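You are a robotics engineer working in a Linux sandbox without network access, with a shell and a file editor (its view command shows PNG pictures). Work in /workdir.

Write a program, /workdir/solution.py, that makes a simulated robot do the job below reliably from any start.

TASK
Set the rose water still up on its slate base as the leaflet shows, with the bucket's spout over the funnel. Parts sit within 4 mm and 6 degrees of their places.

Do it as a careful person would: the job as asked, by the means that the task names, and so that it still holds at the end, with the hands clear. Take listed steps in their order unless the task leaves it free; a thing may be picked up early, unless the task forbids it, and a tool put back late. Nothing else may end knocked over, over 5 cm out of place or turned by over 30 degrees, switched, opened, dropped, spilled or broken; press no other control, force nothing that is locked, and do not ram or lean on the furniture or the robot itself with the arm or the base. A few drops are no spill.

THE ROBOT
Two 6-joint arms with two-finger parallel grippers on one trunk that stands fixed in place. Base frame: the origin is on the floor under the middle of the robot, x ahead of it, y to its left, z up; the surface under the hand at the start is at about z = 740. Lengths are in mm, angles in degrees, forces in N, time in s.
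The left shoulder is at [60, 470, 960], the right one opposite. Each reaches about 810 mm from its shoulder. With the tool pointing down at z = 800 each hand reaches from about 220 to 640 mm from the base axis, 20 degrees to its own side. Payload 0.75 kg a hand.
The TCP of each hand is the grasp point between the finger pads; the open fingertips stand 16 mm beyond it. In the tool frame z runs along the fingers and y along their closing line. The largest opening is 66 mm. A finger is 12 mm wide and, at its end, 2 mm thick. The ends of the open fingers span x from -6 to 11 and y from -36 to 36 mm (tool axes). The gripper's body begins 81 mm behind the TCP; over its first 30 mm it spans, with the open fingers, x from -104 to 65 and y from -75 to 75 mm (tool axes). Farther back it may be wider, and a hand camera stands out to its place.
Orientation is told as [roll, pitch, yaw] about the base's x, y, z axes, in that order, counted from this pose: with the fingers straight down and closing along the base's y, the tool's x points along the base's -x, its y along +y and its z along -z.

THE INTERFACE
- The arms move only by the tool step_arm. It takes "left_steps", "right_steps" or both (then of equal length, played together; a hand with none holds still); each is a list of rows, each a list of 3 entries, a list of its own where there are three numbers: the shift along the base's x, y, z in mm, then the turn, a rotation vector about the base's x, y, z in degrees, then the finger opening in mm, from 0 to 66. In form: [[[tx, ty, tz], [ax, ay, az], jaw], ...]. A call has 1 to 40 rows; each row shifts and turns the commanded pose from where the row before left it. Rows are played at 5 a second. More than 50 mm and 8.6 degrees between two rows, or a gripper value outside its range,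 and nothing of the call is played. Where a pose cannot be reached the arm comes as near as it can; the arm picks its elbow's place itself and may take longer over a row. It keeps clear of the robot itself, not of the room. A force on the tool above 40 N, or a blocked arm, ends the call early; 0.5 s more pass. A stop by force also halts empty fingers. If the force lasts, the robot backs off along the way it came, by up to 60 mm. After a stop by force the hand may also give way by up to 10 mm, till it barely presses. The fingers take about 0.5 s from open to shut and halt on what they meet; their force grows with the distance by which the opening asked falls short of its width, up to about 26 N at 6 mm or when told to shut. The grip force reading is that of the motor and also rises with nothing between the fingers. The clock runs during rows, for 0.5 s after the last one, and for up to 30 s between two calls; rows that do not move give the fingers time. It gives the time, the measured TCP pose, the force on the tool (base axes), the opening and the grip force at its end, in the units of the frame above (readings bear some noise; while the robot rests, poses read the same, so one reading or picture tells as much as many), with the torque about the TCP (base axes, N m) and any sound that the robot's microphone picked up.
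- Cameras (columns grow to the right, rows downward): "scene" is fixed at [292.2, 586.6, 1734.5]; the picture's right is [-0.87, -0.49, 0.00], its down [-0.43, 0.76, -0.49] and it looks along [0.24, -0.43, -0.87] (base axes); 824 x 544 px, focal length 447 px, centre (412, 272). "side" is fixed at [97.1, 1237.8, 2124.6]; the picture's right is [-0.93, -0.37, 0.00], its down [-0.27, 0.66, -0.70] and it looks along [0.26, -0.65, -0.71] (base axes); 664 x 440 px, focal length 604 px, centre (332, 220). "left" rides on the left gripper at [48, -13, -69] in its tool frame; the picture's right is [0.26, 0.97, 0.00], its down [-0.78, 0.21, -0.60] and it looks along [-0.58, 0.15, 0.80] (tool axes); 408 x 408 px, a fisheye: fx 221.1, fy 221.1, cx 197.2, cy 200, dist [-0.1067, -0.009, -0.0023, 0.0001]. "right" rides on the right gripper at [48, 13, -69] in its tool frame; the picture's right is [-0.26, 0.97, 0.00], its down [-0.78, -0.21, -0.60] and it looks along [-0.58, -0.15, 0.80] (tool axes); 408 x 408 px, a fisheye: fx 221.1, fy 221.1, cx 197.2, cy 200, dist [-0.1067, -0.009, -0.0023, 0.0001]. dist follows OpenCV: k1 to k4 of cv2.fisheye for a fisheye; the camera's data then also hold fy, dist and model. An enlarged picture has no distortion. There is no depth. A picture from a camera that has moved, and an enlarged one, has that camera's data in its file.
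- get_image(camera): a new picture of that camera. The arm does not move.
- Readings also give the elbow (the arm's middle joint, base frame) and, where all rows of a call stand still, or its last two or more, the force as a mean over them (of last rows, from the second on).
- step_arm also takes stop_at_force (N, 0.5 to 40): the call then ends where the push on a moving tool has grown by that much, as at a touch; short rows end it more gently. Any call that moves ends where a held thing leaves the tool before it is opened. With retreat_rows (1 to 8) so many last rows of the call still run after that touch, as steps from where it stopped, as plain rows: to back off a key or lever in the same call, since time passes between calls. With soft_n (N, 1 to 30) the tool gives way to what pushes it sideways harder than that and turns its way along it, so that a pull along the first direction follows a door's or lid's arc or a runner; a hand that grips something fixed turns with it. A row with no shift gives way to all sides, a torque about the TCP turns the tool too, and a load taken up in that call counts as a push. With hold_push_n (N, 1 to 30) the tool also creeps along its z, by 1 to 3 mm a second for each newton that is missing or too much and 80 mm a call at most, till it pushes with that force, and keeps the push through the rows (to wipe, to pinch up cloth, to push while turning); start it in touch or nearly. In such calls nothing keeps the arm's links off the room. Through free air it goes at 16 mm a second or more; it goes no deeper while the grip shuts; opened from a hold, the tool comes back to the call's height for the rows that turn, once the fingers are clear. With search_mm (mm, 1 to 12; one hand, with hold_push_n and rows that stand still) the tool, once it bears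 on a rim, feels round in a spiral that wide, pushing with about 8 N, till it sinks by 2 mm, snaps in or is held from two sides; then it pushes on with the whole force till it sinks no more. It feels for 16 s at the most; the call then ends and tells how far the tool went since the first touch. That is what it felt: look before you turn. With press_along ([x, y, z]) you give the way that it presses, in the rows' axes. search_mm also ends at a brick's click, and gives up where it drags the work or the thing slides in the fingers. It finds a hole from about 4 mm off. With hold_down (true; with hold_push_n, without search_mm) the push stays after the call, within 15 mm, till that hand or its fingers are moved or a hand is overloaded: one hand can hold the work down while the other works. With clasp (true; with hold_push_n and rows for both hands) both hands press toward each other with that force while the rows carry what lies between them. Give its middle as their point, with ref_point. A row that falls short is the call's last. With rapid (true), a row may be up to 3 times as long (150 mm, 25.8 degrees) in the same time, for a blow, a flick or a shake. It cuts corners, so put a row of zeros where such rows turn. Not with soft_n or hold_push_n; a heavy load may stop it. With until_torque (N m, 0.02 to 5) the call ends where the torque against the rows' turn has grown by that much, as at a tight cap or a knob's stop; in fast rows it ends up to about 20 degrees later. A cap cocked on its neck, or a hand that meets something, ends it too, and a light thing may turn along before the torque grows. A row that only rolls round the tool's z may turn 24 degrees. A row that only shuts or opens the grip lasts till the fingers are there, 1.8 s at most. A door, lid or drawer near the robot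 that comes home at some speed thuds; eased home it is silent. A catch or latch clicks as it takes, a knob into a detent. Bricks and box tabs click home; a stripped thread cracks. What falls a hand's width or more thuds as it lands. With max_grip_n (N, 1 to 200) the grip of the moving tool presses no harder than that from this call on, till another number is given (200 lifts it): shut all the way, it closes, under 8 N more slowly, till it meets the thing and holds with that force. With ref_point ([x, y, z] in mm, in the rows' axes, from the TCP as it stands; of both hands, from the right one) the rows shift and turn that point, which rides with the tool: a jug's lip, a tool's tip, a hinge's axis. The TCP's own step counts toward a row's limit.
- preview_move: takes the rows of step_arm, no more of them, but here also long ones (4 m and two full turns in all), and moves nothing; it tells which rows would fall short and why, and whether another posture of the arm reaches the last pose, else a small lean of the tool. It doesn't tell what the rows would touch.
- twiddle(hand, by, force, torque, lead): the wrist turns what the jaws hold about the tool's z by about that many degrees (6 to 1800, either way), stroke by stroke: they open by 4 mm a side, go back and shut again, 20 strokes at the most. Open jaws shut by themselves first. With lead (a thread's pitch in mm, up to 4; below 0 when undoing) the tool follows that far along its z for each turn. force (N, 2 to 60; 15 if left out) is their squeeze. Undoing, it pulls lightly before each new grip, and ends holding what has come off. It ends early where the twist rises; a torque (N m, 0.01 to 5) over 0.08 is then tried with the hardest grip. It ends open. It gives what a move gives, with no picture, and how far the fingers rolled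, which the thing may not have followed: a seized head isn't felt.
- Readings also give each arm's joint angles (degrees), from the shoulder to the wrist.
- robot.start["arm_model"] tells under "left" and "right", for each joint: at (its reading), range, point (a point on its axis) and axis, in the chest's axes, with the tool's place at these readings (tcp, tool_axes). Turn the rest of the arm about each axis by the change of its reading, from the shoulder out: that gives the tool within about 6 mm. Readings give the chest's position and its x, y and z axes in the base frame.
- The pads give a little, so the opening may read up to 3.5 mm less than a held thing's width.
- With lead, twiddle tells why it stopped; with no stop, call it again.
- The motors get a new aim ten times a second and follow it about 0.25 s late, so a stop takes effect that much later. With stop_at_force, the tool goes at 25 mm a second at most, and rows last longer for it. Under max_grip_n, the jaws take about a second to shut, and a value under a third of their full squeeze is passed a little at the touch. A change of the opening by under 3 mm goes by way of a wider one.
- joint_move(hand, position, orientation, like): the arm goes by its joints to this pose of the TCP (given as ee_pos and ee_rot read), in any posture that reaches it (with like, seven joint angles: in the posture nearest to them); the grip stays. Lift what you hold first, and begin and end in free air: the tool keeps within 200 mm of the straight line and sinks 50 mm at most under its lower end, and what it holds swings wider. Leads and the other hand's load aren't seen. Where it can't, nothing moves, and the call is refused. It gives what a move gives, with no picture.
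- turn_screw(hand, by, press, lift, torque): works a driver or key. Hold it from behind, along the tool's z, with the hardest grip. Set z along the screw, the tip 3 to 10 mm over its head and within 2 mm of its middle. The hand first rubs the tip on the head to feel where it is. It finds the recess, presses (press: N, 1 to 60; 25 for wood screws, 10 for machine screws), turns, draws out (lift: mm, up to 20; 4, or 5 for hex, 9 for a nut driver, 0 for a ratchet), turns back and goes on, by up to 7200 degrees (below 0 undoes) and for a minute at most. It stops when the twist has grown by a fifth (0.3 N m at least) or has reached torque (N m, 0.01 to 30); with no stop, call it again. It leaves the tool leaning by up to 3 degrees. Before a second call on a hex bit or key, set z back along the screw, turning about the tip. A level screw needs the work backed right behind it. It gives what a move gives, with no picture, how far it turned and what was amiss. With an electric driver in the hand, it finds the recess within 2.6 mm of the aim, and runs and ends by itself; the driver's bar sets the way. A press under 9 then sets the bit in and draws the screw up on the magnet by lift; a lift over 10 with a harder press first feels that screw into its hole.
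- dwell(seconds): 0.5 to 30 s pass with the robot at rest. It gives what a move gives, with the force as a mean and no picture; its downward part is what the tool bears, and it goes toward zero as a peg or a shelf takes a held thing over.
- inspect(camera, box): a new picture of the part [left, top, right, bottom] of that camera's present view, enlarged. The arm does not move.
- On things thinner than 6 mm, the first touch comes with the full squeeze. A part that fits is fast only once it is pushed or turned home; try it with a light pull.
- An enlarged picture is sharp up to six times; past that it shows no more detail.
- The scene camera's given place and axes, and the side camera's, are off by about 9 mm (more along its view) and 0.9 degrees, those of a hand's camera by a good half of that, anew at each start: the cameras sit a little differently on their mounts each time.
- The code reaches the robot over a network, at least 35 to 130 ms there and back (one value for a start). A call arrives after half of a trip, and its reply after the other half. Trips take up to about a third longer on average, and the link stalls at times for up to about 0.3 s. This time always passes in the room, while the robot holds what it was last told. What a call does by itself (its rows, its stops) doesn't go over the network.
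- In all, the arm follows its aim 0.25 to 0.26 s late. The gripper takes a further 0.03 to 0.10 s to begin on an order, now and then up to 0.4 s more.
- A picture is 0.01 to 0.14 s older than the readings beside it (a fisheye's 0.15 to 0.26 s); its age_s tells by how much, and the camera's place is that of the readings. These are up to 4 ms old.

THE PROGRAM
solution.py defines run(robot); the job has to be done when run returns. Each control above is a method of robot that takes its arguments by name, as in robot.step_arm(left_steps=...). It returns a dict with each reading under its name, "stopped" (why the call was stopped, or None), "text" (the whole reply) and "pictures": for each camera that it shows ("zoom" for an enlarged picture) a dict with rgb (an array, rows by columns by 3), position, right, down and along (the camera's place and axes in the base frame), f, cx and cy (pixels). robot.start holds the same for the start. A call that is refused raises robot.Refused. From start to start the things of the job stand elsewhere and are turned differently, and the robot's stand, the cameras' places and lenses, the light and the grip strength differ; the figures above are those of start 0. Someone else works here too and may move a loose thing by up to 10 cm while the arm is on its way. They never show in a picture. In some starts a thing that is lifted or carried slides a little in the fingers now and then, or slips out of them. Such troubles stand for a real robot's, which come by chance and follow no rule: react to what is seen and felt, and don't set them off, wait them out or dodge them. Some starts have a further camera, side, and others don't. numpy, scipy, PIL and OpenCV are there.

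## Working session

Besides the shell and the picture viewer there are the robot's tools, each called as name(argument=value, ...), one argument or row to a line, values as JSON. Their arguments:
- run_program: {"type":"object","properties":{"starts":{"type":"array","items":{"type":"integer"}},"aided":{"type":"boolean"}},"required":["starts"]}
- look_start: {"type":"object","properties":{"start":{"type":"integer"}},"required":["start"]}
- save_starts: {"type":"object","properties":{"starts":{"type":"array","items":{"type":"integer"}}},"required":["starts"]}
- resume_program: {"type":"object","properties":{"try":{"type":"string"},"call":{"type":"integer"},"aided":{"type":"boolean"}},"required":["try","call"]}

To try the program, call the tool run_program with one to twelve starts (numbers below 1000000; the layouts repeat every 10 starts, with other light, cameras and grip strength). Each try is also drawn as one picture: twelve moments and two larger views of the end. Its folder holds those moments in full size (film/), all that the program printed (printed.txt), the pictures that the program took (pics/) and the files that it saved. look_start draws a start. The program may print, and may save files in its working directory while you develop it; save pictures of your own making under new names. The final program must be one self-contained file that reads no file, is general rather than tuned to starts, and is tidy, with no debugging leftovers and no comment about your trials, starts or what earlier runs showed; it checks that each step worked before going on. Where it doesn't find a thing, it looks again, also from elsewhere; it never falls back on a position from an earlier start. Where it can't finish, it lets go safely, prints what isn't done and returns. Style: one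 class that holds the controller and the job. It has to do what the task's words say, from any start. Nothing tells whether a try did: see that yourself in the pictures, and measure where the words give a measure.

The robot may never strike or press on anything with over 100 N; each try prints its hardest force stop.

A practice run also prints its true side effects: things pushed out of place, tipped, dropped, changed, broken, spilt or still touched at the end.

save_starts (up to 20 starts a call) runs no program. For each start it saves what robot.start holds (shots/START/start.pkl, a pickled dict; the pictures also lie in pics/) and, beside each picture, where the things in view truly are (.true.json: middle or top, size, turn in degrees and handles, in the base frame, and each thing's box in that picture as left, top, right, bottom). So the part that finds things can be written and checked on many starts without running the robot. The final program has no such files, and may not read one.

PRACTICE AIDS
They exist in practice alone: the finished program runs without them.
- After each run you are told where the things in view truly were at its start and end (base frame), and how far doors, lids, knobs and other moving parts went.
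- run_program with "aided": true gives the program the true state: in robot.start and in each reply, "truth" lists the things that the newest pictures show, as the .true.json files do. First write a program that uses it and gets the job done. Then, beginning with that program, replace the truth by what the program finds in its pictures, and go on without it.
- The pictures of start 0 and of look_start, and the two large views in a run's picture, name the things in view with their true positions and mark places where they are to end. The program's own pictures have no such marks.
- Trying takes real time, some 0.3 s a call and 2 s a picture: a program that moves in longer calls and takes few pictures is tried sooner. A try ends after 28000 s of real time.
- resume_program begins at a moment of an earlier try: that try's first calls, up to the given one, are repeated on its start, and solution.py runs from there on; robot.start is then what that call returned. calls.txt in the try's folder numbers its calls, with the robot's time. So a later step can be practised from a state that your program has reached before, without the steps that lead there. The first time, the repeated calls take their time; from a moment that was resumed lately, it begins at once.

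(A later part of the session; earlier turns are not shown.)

View /workdir/runs/016_start71/film.png

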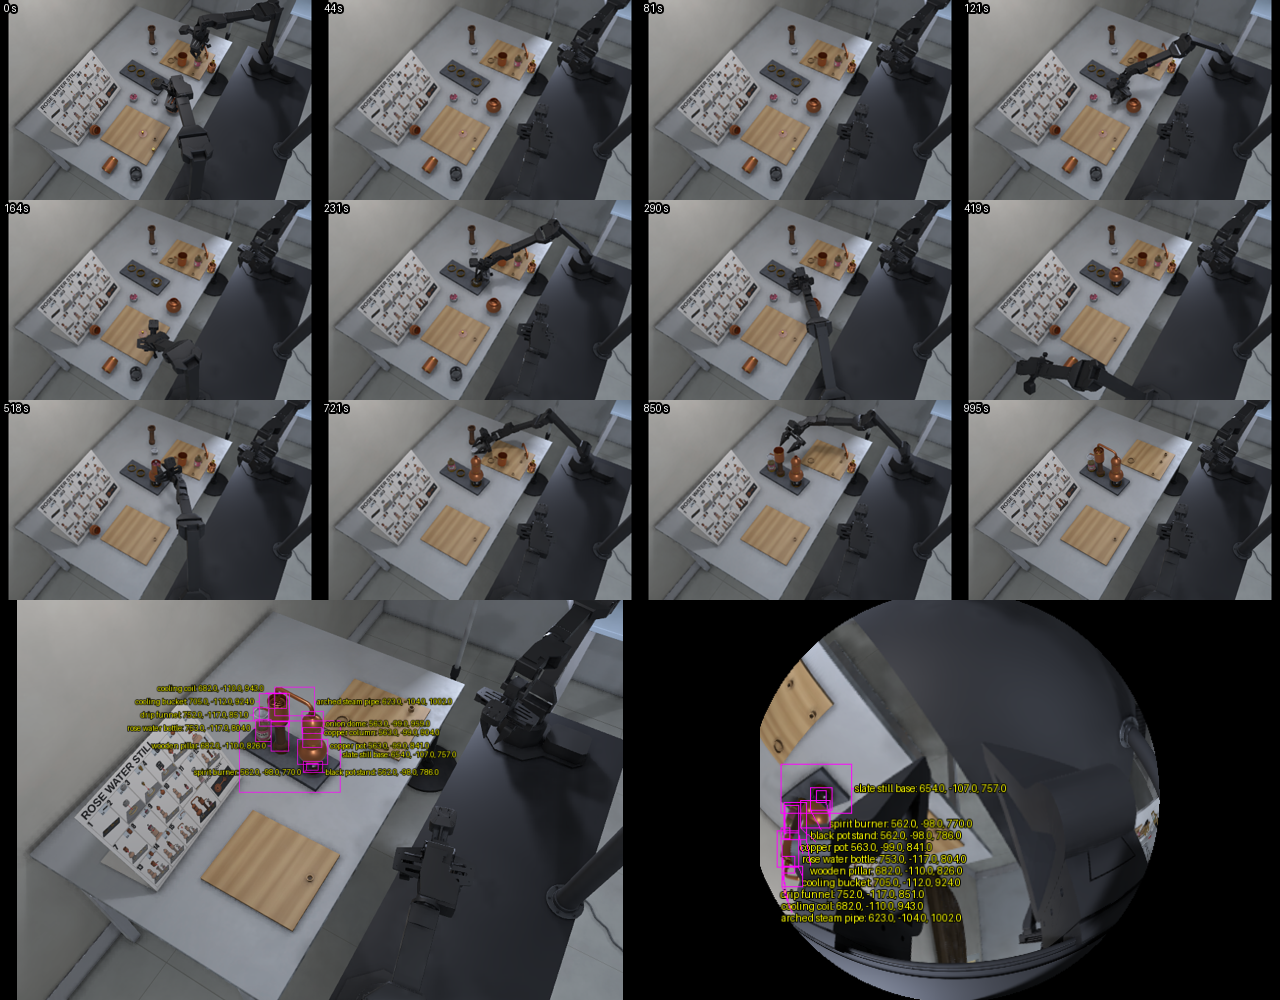

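```bash
cd /workdir; for s in 71 72 73 74 76 77; do echo == $s; grep -E "TROUBLE|STILL|REFUSED|-> False|planned .* \[" runs/016_start$s/log.txt | cut -c1-260; done
```

```text
== 71
 273/ 52 planned wick holder [490.  40. 740.]
 934/114 planned dome [428.5  26.6 780.4]
1107/128 >> TROUBLE the bottle needs another grip
1140/131 >> STILL burn 0.4/1.0/2.1 wick 0.8/-0.8/0.5 stan 0.4/0.2/0.1 pot 0.4/0.0/0.2 siev 0.7/0.0/0.1 colu 0.6/-0.2/0.4 bask 0.5/-0.1/0.2 dome 0.5/0.7/0.1
1807/209 >> STILL burn 0.4/1.1/2.1 wick 0.8/-0.8/0.5 stan 0.4/0.2/0.3 pot 0.4/0.0/0.2 siev 0.7/0.0/0.2 colu 0.5/-0.4/0.6 bask 0.5/-0.1/0.2 dome 0.3/0.5/0.1 bott 0.2/0.8/0.1 funn 0.4/0.2/0.2 pill 1.0/0.8/0.5 buck 0.6/-0.0/2.2 coil 1.4/-0.5/0.3 pipe 0.4/-0.3/0.2
== 72
  97/ 24 >> found dome L1 [634.8 212.6 764.8] tilt 119 q0.47 -> False 0.47
 281/ 71 >> TROUBLE the right arm was stopped: stopped in row 10 (right hand): the held thing left the tool; the commanded pose is now the measured one
 283/ 72 >> TROUBLE the burner left the fingers
 293/ 72 >> STILL 
1315/173 planned bucket [ 370. -100.  740.]
1766/221 >> STILL burn 0.3/0.2/0.2 wick 0.4/-0.1/0.3 stan 0.8/0.6/0.1 pot 0.7/-0.1/0.1 siev 0.8/0.2/0.1 colu 0.3/0.3/0.2 bask 1.2/-0.4/0.2 dome 1.1/-0.1/0.0 bott 0.2/0.8/0.1 funn 0.3/0.2/0.1 pill 0.2/1.1/0.2 buck 0.9/0.0/2.5 coil 0.4/-0.3/0.3 pipe 0.3/-0.0/0.1
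== 73
 497/ 66 >> TROUBLE the sieve is not where it was
 517/ 68 >> STILL burn 0.5/0.2/0.1 wick 0.4/-0.1/0.2 stan 0.4/-0.1/0.2 pot 0.3/-0.1/0.3
1522/186 >> STILL burn 0.5/0.3/0.1 wick 0.4/-0.1/0.2 stan 0.6/0.4/0.3 pot 0.4/0.2/0.3 siev 0.2/0.3/0.1 colu 0.3/-0.3/0.4 bask 0.2/-0.0/0.0 dome 0.6/0.6/0.4 bott 0.7/0.6/0.2 funn 0.6/0.6/0.3 pill 0.5/1.4/0.2 buck 0.6/0.3/0.2 coil 0.4/-0.3/0.2 pipe 0.7/0.1/0.1
== 74
  71/ 17 >> found column L0 [489.1 365.8 785.1] tilt 0 q0.63 -> False 0.63
  91/ 23 >> found column L0 [489.2 365.  785.1] tilt 0 q0.65 -> False 0.65
1129/162 planned bucket [ 507.6 -322.5  779.6]
1227/175 planned bucket [ 350. -120.  740.]
1672/232 >> STILL burn 0.3/0.3/0.2 wick 0.3/0.2/0.1 stan 0.6/0.1/0.2 pot 0.5/0.2/0.2 siev 0.3/0.3/0.1 colu 0.6/0.8/0.1 bask 0.6/-0.5/0.1 dome 0.0/-0.6/0.1 bott 0.3/0.6/0.2 funn 0.8/0.2/0.2 pill 0.3/1.2/0.1 buck 0.3/-0.2/0.3 coil 0.4/0.0/0.1 pipe 0.4/-0.1/0.2
== 76
 195/ 43 planned burner [390.  60. 740.]
 392/ 61 planned stand [370.  40. 740.]
 583/ 84 planned pot [350.  20. 740.]
 747/ 98 planned sieve [390.  60. 740.]
 987/120 planned basket [390.  60. 740.]
1786/200 >> STILL burn 0.4/0.3/0.1 wick 0.4/-0.2/0.6 stan 1.0/0.1/0.8 pot 0.7/0.1/0.2 siev 0.5/0.3/0.1 colu 0.5/-0.4/0.3 bask 0.2/0.1/0.1 dome 0.6/0.2/0.2 bott 1.2/0.8/0.2 funn 0.6/0.1/0.2 pill 0.6/1.1/0.3
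1983/222 >> STILL burn 0.4/0.3/0.1 wick 0.4/-0.2/0.6 stan 1.0/0.0/0.9 pot 0.6/0.1/0.2 siev 0.5/0.3/0.1 colu 0.4/-0.5/0.4 bask 0.2/0.1/0.1 dome 0.4/0.3/0.2 bott 1.2/0.9/0.2 funn 0.6/0.0/0.2 pill 0.6/1.4/0.3 buck 0.2/-0.7/1.0 coil 0.4/-0.3/0.3 pipe 0.1/0.3/0.3
== 77
 328/ 46 >> TROUBLE the left arm was stopped: stopped in row 10 (left hand): the held thing left the tool; the commanded pose is now the measured one
 330/ 46 >> TROUBLE the stand left the fingers
 347/ 48 >> STILL burn 0.6/0.2/0.0 wick 0.2/-0.2/0.6
 652/ 83 >> TROUBLE the left arm was stopped: stopped in row 13 (left hand): the held thing left the tool; the commanded pose is now the measured one
 653/ 83 >> TROUBLE the column left the fingers
 681/ 86 >> STILL burn 0.6/0.2/0.1 wick 0.1/-0.2/0.8 stan 0.7/0.4/0.2 pot 0.1/0.1/0.1 siev 0.3/0.1/0.1
1815/222 >> STILL burn 0.6/0.3/0.1 wick 0.1/-0.2/0.8 stan 0.9/0.5/0.2 pot 0.1/-0.1/0.1 siev 0.2/0.1/0.1 colu 0.6/0.3/0.2 bask 0.7/-0.5/0.1 dome 0.5/-0.2/0.0 bott 1.0/0.7/0.2 funn 0.5/-0.0/0.1 pill 0.6/0.6/0.3
2016/242 >> STILL burn 0.6/0.3/0.1 wick 0.1/-0.2/0.8 stan 0.9/0.5/0.3 pot 0.2/-0.1/0.1 siev 0.2/0.1/0.1 colu 0.6/0.3/0.2 bask 0.7/-0.5/0.1 dome 0.5/-0.2/0.0 bott 1.0/0.7/0.2 funn 0.5/0.0/0.2 pill 0.7/0.6/0.3 buck 0.5/0.0/2.2 coil 1.1/0.0/0.1 pipe 1.0/-0.1/0.9
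```

```bash
cd /workdir
mkdir -p bak; cp -r src bak/src_016; cat src/a_geometry.py src/b_things.py
```

```text
from collections import Counter
from contextlib import suppress
from functools import cached_property, lru_cache
from itertools import islice

import cv2
import numpy as np
from scipy.linalg import block_diag
from scipy.sparse.csgraph import dijkstra
from scipy.spatial import ConvexHull
from scipy.spatial.distance import cdist
from scipy.spatial.transform import Rotation

DEG = np.pi / 180
EX, EY, EZ = np.eye(3)


# ---------------------------------------------------------------- rigid motion

def norm(v):
    return np.sqrt(np.einsum("...i,...i->...", v, v))


def cross(a, b):
    return a[..., [1, 2, 0]] * b[..., [2, 0, 1]] - a[..., [2, 0, 1]] * b[..., [1, 2, 0]]


def unit(v):
    return v / (norm(v)[..., None] + 1e-12)


def skew(v):
    return np.array([[0, -v[2], v[1]], [v[2], 0, -v[0]], [-v[1], v[0], 0.0]])


def turn(vector):
    """Rotation matrix of a rotation vector."""
    return cv2.Rodrigues(np.asarray(vector, float))[0]


def turn_vector(matrix):
    return Rotation.from_matrix(matrix).as_rotvec()


def angle_between(a, b):
    return np.arctan2(norm(cross(a, b)), np.sum(a * b, axis=-1))


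def swing(a, b):
    """The smallest rotation that takes direction a to direction b."""
    return turn(unit(cross(a, b)) * angle_between(a, b))


def frame(rotation=None, position=(0, 0, 0)):
    pose = np.eye(4)
    if rotation is not None:
        pose[:3, :3] = rotation
    pose[:3, 3] = position
    return pose


def shift(vector):
    return frame(None, vector)


def inverse(pose):
    return frame(pose[:3, :3].T, -pose[:3, 3] @ pose[:3, :3])


def apply(pose, points):
    return points @ pose[:3, :3].T + pose[:3, 3]


def nudge(pose, twist, pivot):
    """The pose turned by twist[3:] about the pivot and shifted by twist[:3]."""
    rotation = turn(twist[3:])
    return frame(rotation, pivot + twist[:3] - rotation @ pivot) @ pose


def lever(arm):
    """Carries a twist over to a pivot that lies `arm` away from its own."""
    matrix = np.eye(6)
    matrix[:3, 3:] = -skew(arm)
    return matrix


def about(axes, angles):
    """Rotation matrices for turns about the moving axes named, one for each row of angles."""
    return Rotation.from_euler(axes, angles).as_matrix()


def frames(rotations, positions=0):
    poses = np.tile(np.eye(4), (len(rotations), 1, 1))
    poses[:, :3, :3], poses[:, :3, 3] = rotations, positions
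    return poses


def twist_between(start, end, pivot):
    """The twist about the pivot that takes one pose to the other."""
    motion = end @ inverse(start)
    return np.r_[apply(motion, pivot) - pivot, turn_vector(motion[:3, :3])]


def both(rotation):
    """Turns the axes of a twist."""
    return np.kron(np.eye(2), rotation)


def spread(length, degrees):
    """Covariance of a twist with these standard deviations, given for all axes or for each."""
    return np.diag(np.square(np.r_[length * np.ones(3), degrees * np.full(3, DEG)]))


def thin_out(points, cell):
    return points[np.unique(np.round(points / cell), axis=0, return_index=True)[1]]


def circle(count):
    angles = np.arange(count) * 2 * np.pi / count
    return np.cos(angles), np.sin(angles)


# ---------------------------------------------------------------------- solids
# A solid has `grid`, its surface as rows of closed loops, and a signed distance.

class Solid:
    def __init__(self, grid, colour):
        self.grid, self.colour = grid, colour
        self.centre = (grid.min((0, 1)) + grid.max((0, 1))) / 2
        self.reach = norm(grid - self.centre).max()

    def cuts(self, points, rays, lengths, margin):
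        """Which of the rays from the points come nearer to the solid than the margin."""
        offset = self.centre - points
        middle = np.sum(offset * rays, 1)
        half = np.sqrt(np.maximum((self.reach + margin) ** 2 - np.sum(offset ** 2, 1) + middle ** 2, 0))
        first, last = np.maximum(middle - half, .8), np.minimum(middle + half, lengths)
        found = first < last
        if found.any():
            gone = first[found, None] + (last - first)[found, None] * np.linspace(0, 1, 32) ** 1.3
            x, y, z = ((points[found, k, None] + gone * rays[found, k, None]).astype("f4") for k in range(3))
            found[found] = self.distance(x, y, z).min(1) < margin
        return found


class Plan:
    """Distances from a line through points of a plane, negative inside if it is closed, as a table."""

    def __init__(self, corners, closed):
        self.low = corners.min(0).astype("f4") - 8
        u, v = np.meshgrid(*(np.arange(a, b + 8, .25) for a, b in zip(self.low, corners.max(0))), indexing="ij")
        cells, distance, inside = np.stack([u, v], -1), np.full(u.shape, 1e3), np.zeros(u.shape, bool)
        for a, b in zip(corners, np.roll(corners, -1, 0) if closed else corners[1:]):
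            if a[0] or b[0]:
                share = np.clip((cells - a) @ (b - a) / ((b - a) @ (b - a)), 0, 1)
                distance = np.minimum(distance, norm(cells - a - share[..., None] * (b - a)))
            if closed and a[1] != b[1]:
                inside ^= ((a[1] > v) != (b[1] > v)) & (u < a[0] + (v - a[1]) * (b[0] - a[0]) / (b[1] - a[1]))
        self.table = np.where(inside, -distance, distance).astype("f4")

    def distance(self, u, v):
        (rows, columns), u, v = self.table.shape, (u - self.low[0]) * 4, (v - self.low[1]) * 4
        i, j = np.minimum(np.maximum(u, 0), rows - 1), np.minimum(np.maximum(v, 0), columns - 1)
        beyond = np.sqrt((u - i) ** 2 + (v - j) ** 2) / 4
        return self.table.take((i + .5).astype("i4") * columns + (j + .5).astype("i4")) + beyond


class Lathe(Solid):
    """An outline of (radius, height) points turned about an upright axis at x, y."""

    def __init__(self, outline, colour=None, x=0.0, y=0.0):
        corners = np.array(outline, float)
        rows = corners if corners[0, 0] == 0 else np.vstack([corners, corners[:2]])
        cos, sin = circle(60 if corners[:, 0].max() > 10 else 24)
        super().__init__(np.stack([x + rows[:, :1] * cos, y + rows[:, :1] * sin, rows[:, 1:] + 0 * cos], -1), colour)
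        self.x, self.y, self.plan = x, y, Plan(corners, True)

    def distance(self, x, y, z):
        return self.plan.distance(np.sqrt((x - self.x) ** 2 + (y - self.y) ** 2), z)


class Tube(Solid):
    """A round tube along a path of (x, z) points in the plane y = 0."""

    def __init__(self, path, radius, colour=None):
        self.radius, self.plan = radius, Plan(np.array(path, float), False)
        path = np.insert(np.array(path, float), 1, 0, axis=1)
        legs = unit(np.diff(path, axis=0))
        across = cross(EY, unit(np.vstack([legs[:1], legs]) + np.vstack([legs, legs[-1:]])))
        cos, sin = circle(24)
        loops = path[:, None] + radius * (cos[:, None] * across[:, None] + sin[:, None] * EY)
        super().__init__(np.concatenate([0 * loops[:1] + path[0], loops, 0 * loops[:1] + path[-1]]), colour)

    def distance(self, x, y, z):
        return np.sqrt(self.plan.distance(x, z) ** 2 + y ** 2) - self.radius


class Block(Solid):
    """A convex solid through loops of as many corners each."""

    def __init__(self, loops, colour=None):
        loops = np.array(loops, float)
        if cross(loops[0, 1] - loops[0, 0], loops[0, 2] - loops[0, 1]) @ (loops[-1, 0] - loops[0, 0]) < 0:
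            loops = loops[:, ::-1]
        caps = 0 * loops + loops.mean(1, keepdims=True)
        super().__init__(np.concatenate([caps[:1], loops, caps[-1:]]), colour)
        planes = np.unique(ConvexHull(loops.reshape(-1, 3)).equations.round(5), axis=0)
        self.normals, self.heights = planes[:, :3], planes[:, 3:]

    def distance(self, x, y, z):
        return (self.normals @ np.array([x, y, z]) + self.heights).max(0)

    def cuts(self, points, rays, lengths, margin):
        rate = self.normals @ rays.T + 1e-9
        meet = (margin - self.normals @ points.T - self.heights) / rate
        return np.where(rate < 0, meet, .8).max(0) < np.where(rate > 0, meet, lengths).min(0)


def box(xs, ys, zs, colour=None, pose=np.eye(4)):
    loops = [[(xs[i], ys[j], z) for i, j in ((0, 0), (1, 0), (1, 1), (0, 1))] for z in zs]
    return Block(apply(pose, np.array(loops, float)), colour)


def grid_faces(grid):
    """The four corners of each face of a surface grid, and its normal, as long as twice its area."""
    beside = np.roll(grid, -1, 1)
    return np.stack([grid[:-1], beside[:-1], grid[1:], beside[1:]], 2), cross(beside[1:] - grid[:-1],
                                                                                 grid[1:] - beside[:-1])


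def grid_edges(grid):
    """Both ends of each edge of a surface grid, and the normals of its two faces."""
    beside, normal = np.roll(grid, -1, 1), unit(grid_faces(grid)[1])
    pairs = ((grid[:-1], grid[1:-1]), (grid[1:], beside[1:-1]), (normal, normal[:-1]),
             (np.roll(normal, 1, 1), normal[1:]))
    return [np.concatenate([along.reshape(-1, 3), around.reshape(-1, 3)]) for along, around in pairs]


def evenly(sizes, count):
    """Indices that pick `count` items evenly by their sizes."""
    total = np.cumsum(sizes)
    return np.searchsorted(total, (np.arange(count) + .5) / count * total[-1])


class Shape:
    """A rigid union of solids, with short pieces of all its edges.

    `clarity` is how well those show; between the two heights `vague` they are not to be relied on.
    A shape with a `front` can only be told from that side.
    """

    def __init__(self, solids, step=1.5, clarity=1.0, vague=(0, 0), front=(0, 0, 0)):
        self.solids, self.clarity, self.front = solids, clarity, np.array(front)
        edges = [grid_edges(solid.grid) for solid in solids]
        start, end, face_a, face_b = (np.concatenate(column) for column in zip(*edges))
        length, bend = norm(end - start), np.sum(face_a * face_b, 1)
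        count = np.ceil(length / step).astype(int) * (bend < .9999)
        edge = np.repeat(np.arange(len(count)), count)
        share = (np.arange(len(edge)) - np.repeat(np.cumsum(count) - count, count) + .5) / count[edge]
        self.point = start[edge] + share[:, None] * (end - start)[edge]
        self.piece = (end - start)[edge] / count[edge, None]
        self.faces, self.sharp = np.array([face_a[edge], face_b[edge]], "f4"), bend[edge] < np.cos(28 * DEG)
        self.heights = np.sum(self.faces * self.point, 2).astype("f4")
        self.centre, self.half = (start.min(0) + start.max(0)) / 2, np.ptp(start, axis=0) / 2
        self.radius = norm(start - self.centre).max()
        self.true = (self.point[:, 2] <= vague[0]) | (self.point[:, 2] >= vague[1])

    @cached_property
    def patches(self):
        """For each coloured solid: its colour, points all over it and their normals."""
        found, chance = [], np.random.default_rng(0)
        for solid in self.solids:
            if solid.colour:
                corners, normals = grid_faces(solid.grid)
                pick = evenly(norm(normals).ravel(), 150)
                points = np.sum(corners.reshape(-1, 4, 3)[pick] * chance.dirichlet([.6] * 4, len(pick))[..., None], 1)
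                found.append((np.array(solid.colour), points, unit(normals.reshape(-1, 3)[pick])))
        return found

    def distance(self, points):
        x, y, z = points.T
        return np.min([solid.distance(x, y, z) for solid in self.solids], axis=0)

    def hides(self, points, eye, margin):
        """Which of the lines from the points to the eye come nearer to the shape than the margin."""
        rays, lengths = unit(eye - points), norm(eye - points) - 15
        return np.any([solid.cuts(points, rays, lengths, margin) for solid in self.solids], axis=0)

    def contour(self, eye, count, wanted=None):
        """About `count` wanted edge pieces that show from the eye, which lie on an outline, and the share wanted."""
        a, b = self.faces @ eye.astype("f4") > self.heights
        index = np.flatnonzero(self.true & ((a != b) | (self.sharp & a & b)))
        sizes = norm(cross(self.piece[index], unit(eye - self.point[index]))) * np.where(a != b, 1, .5)[index]
        kept = sizes * wanted(self.point[index]) if wanted else sizes
        index = index[np.unique(evenly(kept, 2 * count))]
        index = index[~self.hides(self.point[index], eye, -.3)]
        return index, (a != b)[index], kept.sum() / sizes.sum()


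# ---------------------------------------------------------------------- things
# Lengths are in mm. A thing's own frame has its origin under the middle of its foot, z up.

TABLE, BOARD = 740.0, 9.0
COPPER, BRASS, GREY = (.52, .30, .18), (.48, .37, .15), (.325, .333, .342)
WALNUT, BEECH, PINK = (.435, .318, .247), (.405, .338, .257), (.43, .27, .32)
AZIMUTHS = 48
SPINS = frames(about("Z", np.arange(AZIMUTHS)[:, None] * 2 * np.pi / AZIMUTHS))


def ring(inner, outer, low, high, x, y=0, colour=None):
    return Lathe([(inner, low), (outer, low), (outer, high), (inner, high)], colour, x, y)


def upright(height, width):
    """A place to pinch on the thing's own axis: its frame (z along the round piece) and width."""
    return shift((0, 0, height)), width


class Kind:
    """What is known of a thing before it is seen.

    `on` names what it stands in when it is in place, and the point of that where each of its `feet`
    lies then; `depth` is how far it sinks in there. A thing looks the
    same after 1/`fold` of a turn about its axis (0: after any turn), and the turn matters to the
    hand and the job only if it is `keyed`. Its first `core` solids, if any, look the same
    after more turns than that. Its measures hold to within `rough`.
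    """

    def __init__(self, name, solids, grips=(), on=None, depth=0, feet=((0, 0, 0),), fold=0, core=0,
                 keyed=False, step=1.5, rough=.15, **looks):
        self.name, self.grips, self.on, self.depth, self.feet = name, grips, on, depth, np.array(feet, float)
        self.turns = SPINS[::AZIMUTHS // fold] if keyed else SPINS
        self.fold, self.keyed, self.rough, self.shape = fold, keyed, rough, Shape(solids, step, **looks)
        self.core = Shape(solids[:core], step) if core else self.shape
        self.detail = Shape(solids[core:], step) if core and keyed else None
        self.core_fold = fold if not core else 0 if isinstance(solids[0], Lathe) else 2
        self.skin, self.broad = thin_out(self.shape.point, 9), solids[0].grid[1, 0, 0] > 10 and isinstance(solids[0], Lathe)

    @lru_cache(64)
    def rests(self, level):
        """Poses on a flat: upright (level 0), lying as it can by itself (1), or propped up anyhow (2)."""
        if level and not self.on:
            return []
        tilts = [0] if level == 0 else np.array([22, 45, 68, 90, 115, 180]) * DEG
        if level == 1:
            angles = np.arange(10, 151) * DEG
            heights = np.max((self.core.centre - self.core.point)[:, 1:] @ [np.sin(angles), np.cos(angles)], 0)
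            tilts = [angles[k] for k in range(12, len(angles) - 12) if heights[k] <= heights[k - 12:k + 13].min()]
        poses = []
        for tilt in tilts:
            span = 2 * np.pi / (1 if tilt % np.pi else self.core_fold or np.inf)
            step = np.clip(10 / self.core.radius, 6 * DEG, 20 * DEG)
            for yaw in np.linspace(0, span, max(1, round(span / step)), endpoint=False):
                rotation = about("ZX", [yaw, tilt])
                lowest = np.min(self.core.point @ rotation[2])
                if rotation[0] @ self.shape.front <= 0:
                    poses.append(frame(rotation, np.r_[-rotation[:2] @ self.core.centre, -lowest]))
        return poses


def list_kinds():
    """The furniture of the job, then the parts in the leaflet's order."""
    def board(name, holders):
        return Kind(name, [box((-125, 125), (-145, 145), (0, BOARD), BEECH)]
                    + [ring(a, b, BOARD, top, x, y) for a, b, top, x, y in holders], fold=1, core=1, step=3, rough=.8)

    posts = [box((24.5, 28.6), (-5, 5), (11, 45), GREY, frame(turn(EZ * k * 60 * DEG))) for k in range(6)]
    bend = np.linspace(0, np.pi / 2, 8)
    leg = [(60, 15)] + list(zip(41.6 + 18.4 * np.cos(bend), 21 + 18.4 * np.sin(bend)))
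    tip = [(0, 0), (3.7, 0), (4.9, 1.8), (4.9, 15), (0, 15)]
    along_x, leaning = turn(EY * 90 * DEG), frame(turn(EX * 60 * DEG), (0, 0, 1.5))
    panels = (((-197, 198), (7.5, 268.5)), ((-197, 198), (94, 181.5)), ((-131, -65), (7.5, 268.5)),
              ((1, 67), (94, 268.5)), ((105, 194), (26, 65)))
    return [
        Kind("slate", [box((-150, 150), (-65, 65), (0, 17.7), GREY), ring(29.65, 33.15, 18, 28, -92),
                       ring(19.7, 23.2, 18, 23, -92), ring(22.5, 26, 18, 34, 28, colour=BRASS),
                       ring(22.75, 26.25, 18, 28, 100)], fold=1),
        board("boiler board", [(6, 10.5, 17, 18, -109)]),
        board("cooler board", [(19, 23, 17, -75, 85), (6, 10.5, 17, -104, -89), (6, 10.5, 17, 16, -89),
                               (6, 10.5, 25, 90, -88)]),
        Kind("leaflet", [box((-206, 206), (3, 185), (0, 3)), box((-206, 206), (0, 300), (-3, 0), GREY, leaning)]
             + [box(xs, ys, (-1, .3), None, leaning) for xs, ys in panels], fold=1, step=4, rough=6, clarity=.8, front=leaning[:3, 2]),
        Kind("burner", [Lathe([(0, 0), (17.6, 0), (19, 2), (19, 20), (15, 24), (7.2, 24), (6.2, 22.3), (6.2, 10),
                               (0, 10)], GREY)],
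             [upright(17, 38), upright(19.5, 38), upright(12, 38)], {"slate": (-92, 0, 18)}, 5),
        Kind("wick holder", [Lathe([(0, 0), (3.9, 0), (5.4, 2.5), (5.4, 11.2), (8, 11.2), (8, 21.5), (7.4, 22.3),
                                    (3.3, 22.3), (3.3, 25.3), (2.6, 27), (0, 27)], BRASS)],
             [upright(17.5, 16), upright(21, 16)], {"burner": (0, 0, 12.8)}, 11.2, step=.8),
        Kind("stand", [Lathe([(24.5, 0), (27.5, 0), (29, 2), (29, 12), (24.5, 12)], GREY),
                       Lathe([(23.1, 44), (29, 44), (29, 56), (24.5, 56), (23.1, 54)], GREY)] + posts,
             [upright(50, 58)], {"slate": (-92, 0, 18)}, 10, fold=6, clarity=.8),
        Kind("pot", [Lathe([(0, 0), (21.2, 0), (22.5, 2), (22.5, 11.7), (32, 11.7), (40.8, 19.3), (44, 32.5),
                            (41.1, 46.8), (33.2, 56.8), (26, 62), (26, 78), (24.7, 78), (23.4, 75.4), (23.4, 62.3),
                            (20, 62.3), (20, 60), (0, 30)], COPPER)],
             [upright(71, 52), upright(75, 52)], {"stand": (0, 0, 44.3)}, 11.7),
        Kind("sieve", [Lathe([(0, 0), (21.9, 0), (22.8, 1.5), (22.8, 3), (3, 3), (3, 16), (6, 16), (6, 25.7),
                              (4.7, 27), (0, 27)], COPPER)],
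             [upright(21.5, 12), upright(25, 12)], {"pot": (0, 0, 62)}, 16),
        Kind("column", [Lathe([(21.1, 0), (21.3, 0), (22.5, 2), (22.5, 11.8), (26, 11.8), (26.3, 14), (26.3, 69),
                               (26, 72), (24.7, 72), (23.4, 70), (23.4, 27.5), (21.1, 27.5)], COPPER)],
             [upright(61, 52), upright(42, 52)], {"pot": (0, 0, 66.2)}, 11.8),
        Kind("basket", [Lathe([(0, 0), (20.6, 0), (22.5, 2.6), (22.5, 28.2), (0, 28.2)], (.37, .315, .315)),
                        Lathe([(0, 28), (3, 28), (3, 47), (6, 47), (6, 56.8), (5.1, 58), (0, 58)])],
             [upright(52.5, 12), upright(56, 12), upright(18, 45)], {"column": (0, 0, 26.2)}, 45.8, clarity=.8),
        Kind("dome", [Lathe([(20, 0), (21.3, 0), (22.5, 1.8), (22.5, 11.9), (26, 11.9), (28.7, 19.2), (29, 27.3),
                             (25.2, 36.7), (18.4, 42.8), (9.5, 50), (9.5, 62), (7.5, 62), (5.6, 59.6), (5.6, 45),
                             (20, 30)], COPPER)],
             [upright(56.5, 19), upright(60, 19), upright(24, 58)], {"column": (0, 0, 60.1)}, 11.9),
        Kind("bottle", [Lathe([(0, 0), (18.7, 0), (22, 2.4), (22, 60.2), (19.2, 70.2), (8.8, 78.5), (8.8, 92),
                               (6.1, 92), (6.1, 70), (0, 70)]), ring(21, 22.25, 16, 56, 0, colour=PINK)],
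             [upright(85.5, 17.6), upright(89.5, 17.6), upright(50, 44)], {"slate": (100, 0, 18)}, 10),
        Kind("funnel", [Lathe([(0, 0), (4, 0), (5.4, 3.3), (5.4, 16.3), (22, 34), (22, 43), (20.4, 43), (20.4, 34.5),
                               (2.7, 17.2), (0, 17.2)], GREY)],
             [upright(38.5, 44)], {"bottle": (0, 0, 72)}, 20),
        Kind("pillar", [Lathe([(0, 0), (20.6, 0), (21.8, 1.8), (21.8, 22.6), (15.9, 33.9), (15.9, 112.4), (26, 124.2),
                               (26, 136), (19.7, 136), (18.3, 134.4), (18.3, 127), (0, 127)], WALNUT)],
             [upright(130, 52), upright(100, 31.8), upright(72, 31.8)], {"slate": (28, 0, 18)}, 16),
        Kind("bucket", [Lathe([(0, 0), (16, 0), (17.5, 2), (17.5, 10.2), (29, 10.2), (29, 78), (29.6, 78.8),
                               (29.6, 82), (29, 83), (27.1, 83), (27.1, 12), (0, 12)], COPPER),
                        Tube([(34, 20.8), (61.8, 18.8), (68.9, 15.7), (71.5, 9.3)], 3.2),
                        Tube([(28, 21.2), (34, 20.8)], 4.3)],
             [upright(70, 58), upright(48, 58)], {"pillar": (0, 0, 125.3)}, 10.7, fold=1, core=1, keyed=True),
        Kind("coil", [Lathe([(0, 0), (23.6, 0), (25.5, 2.4), (25.5, 3.9), (24.8, 4), (24.8, 57), (21.2, 61),
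                             (18.3, 56), (18.3, 5), (0, 5)], COPPER),
                      Lathe([(0, 66.4), (4, 66.4), (9.5, 75.8), (9.5, 93), (7.4, 93), (5.4, 90.2), (5.4, 82),
                             (0, 82)], BRASS)],
             [upright(86, 19), upright(90.5, 19), upright(38, 49.6)], {"bucket": (0, 0, 14.2)}, 68.8, clarity=.85, vague=(52, 70)),
        Kind("pipe", [Tube([(-x, z) for x, z in leg] + leg[::-1], 5.9, COPPER),
                      Lathe(tip, x=-60), Lathe(tip, x=60)],
             [(frame(along_x, (0, 0, 39.4)), 12), (shift((-60, 0, 21)), 12), (shift((60, 0, 21)), 12)],
             {"dome": (0, 0, 51), "coil": (0, 0, 82.5)}, 11.5, ((-60, 0, 0), (60, 0, 0)), fold=2, keyed=True),
    ]
```

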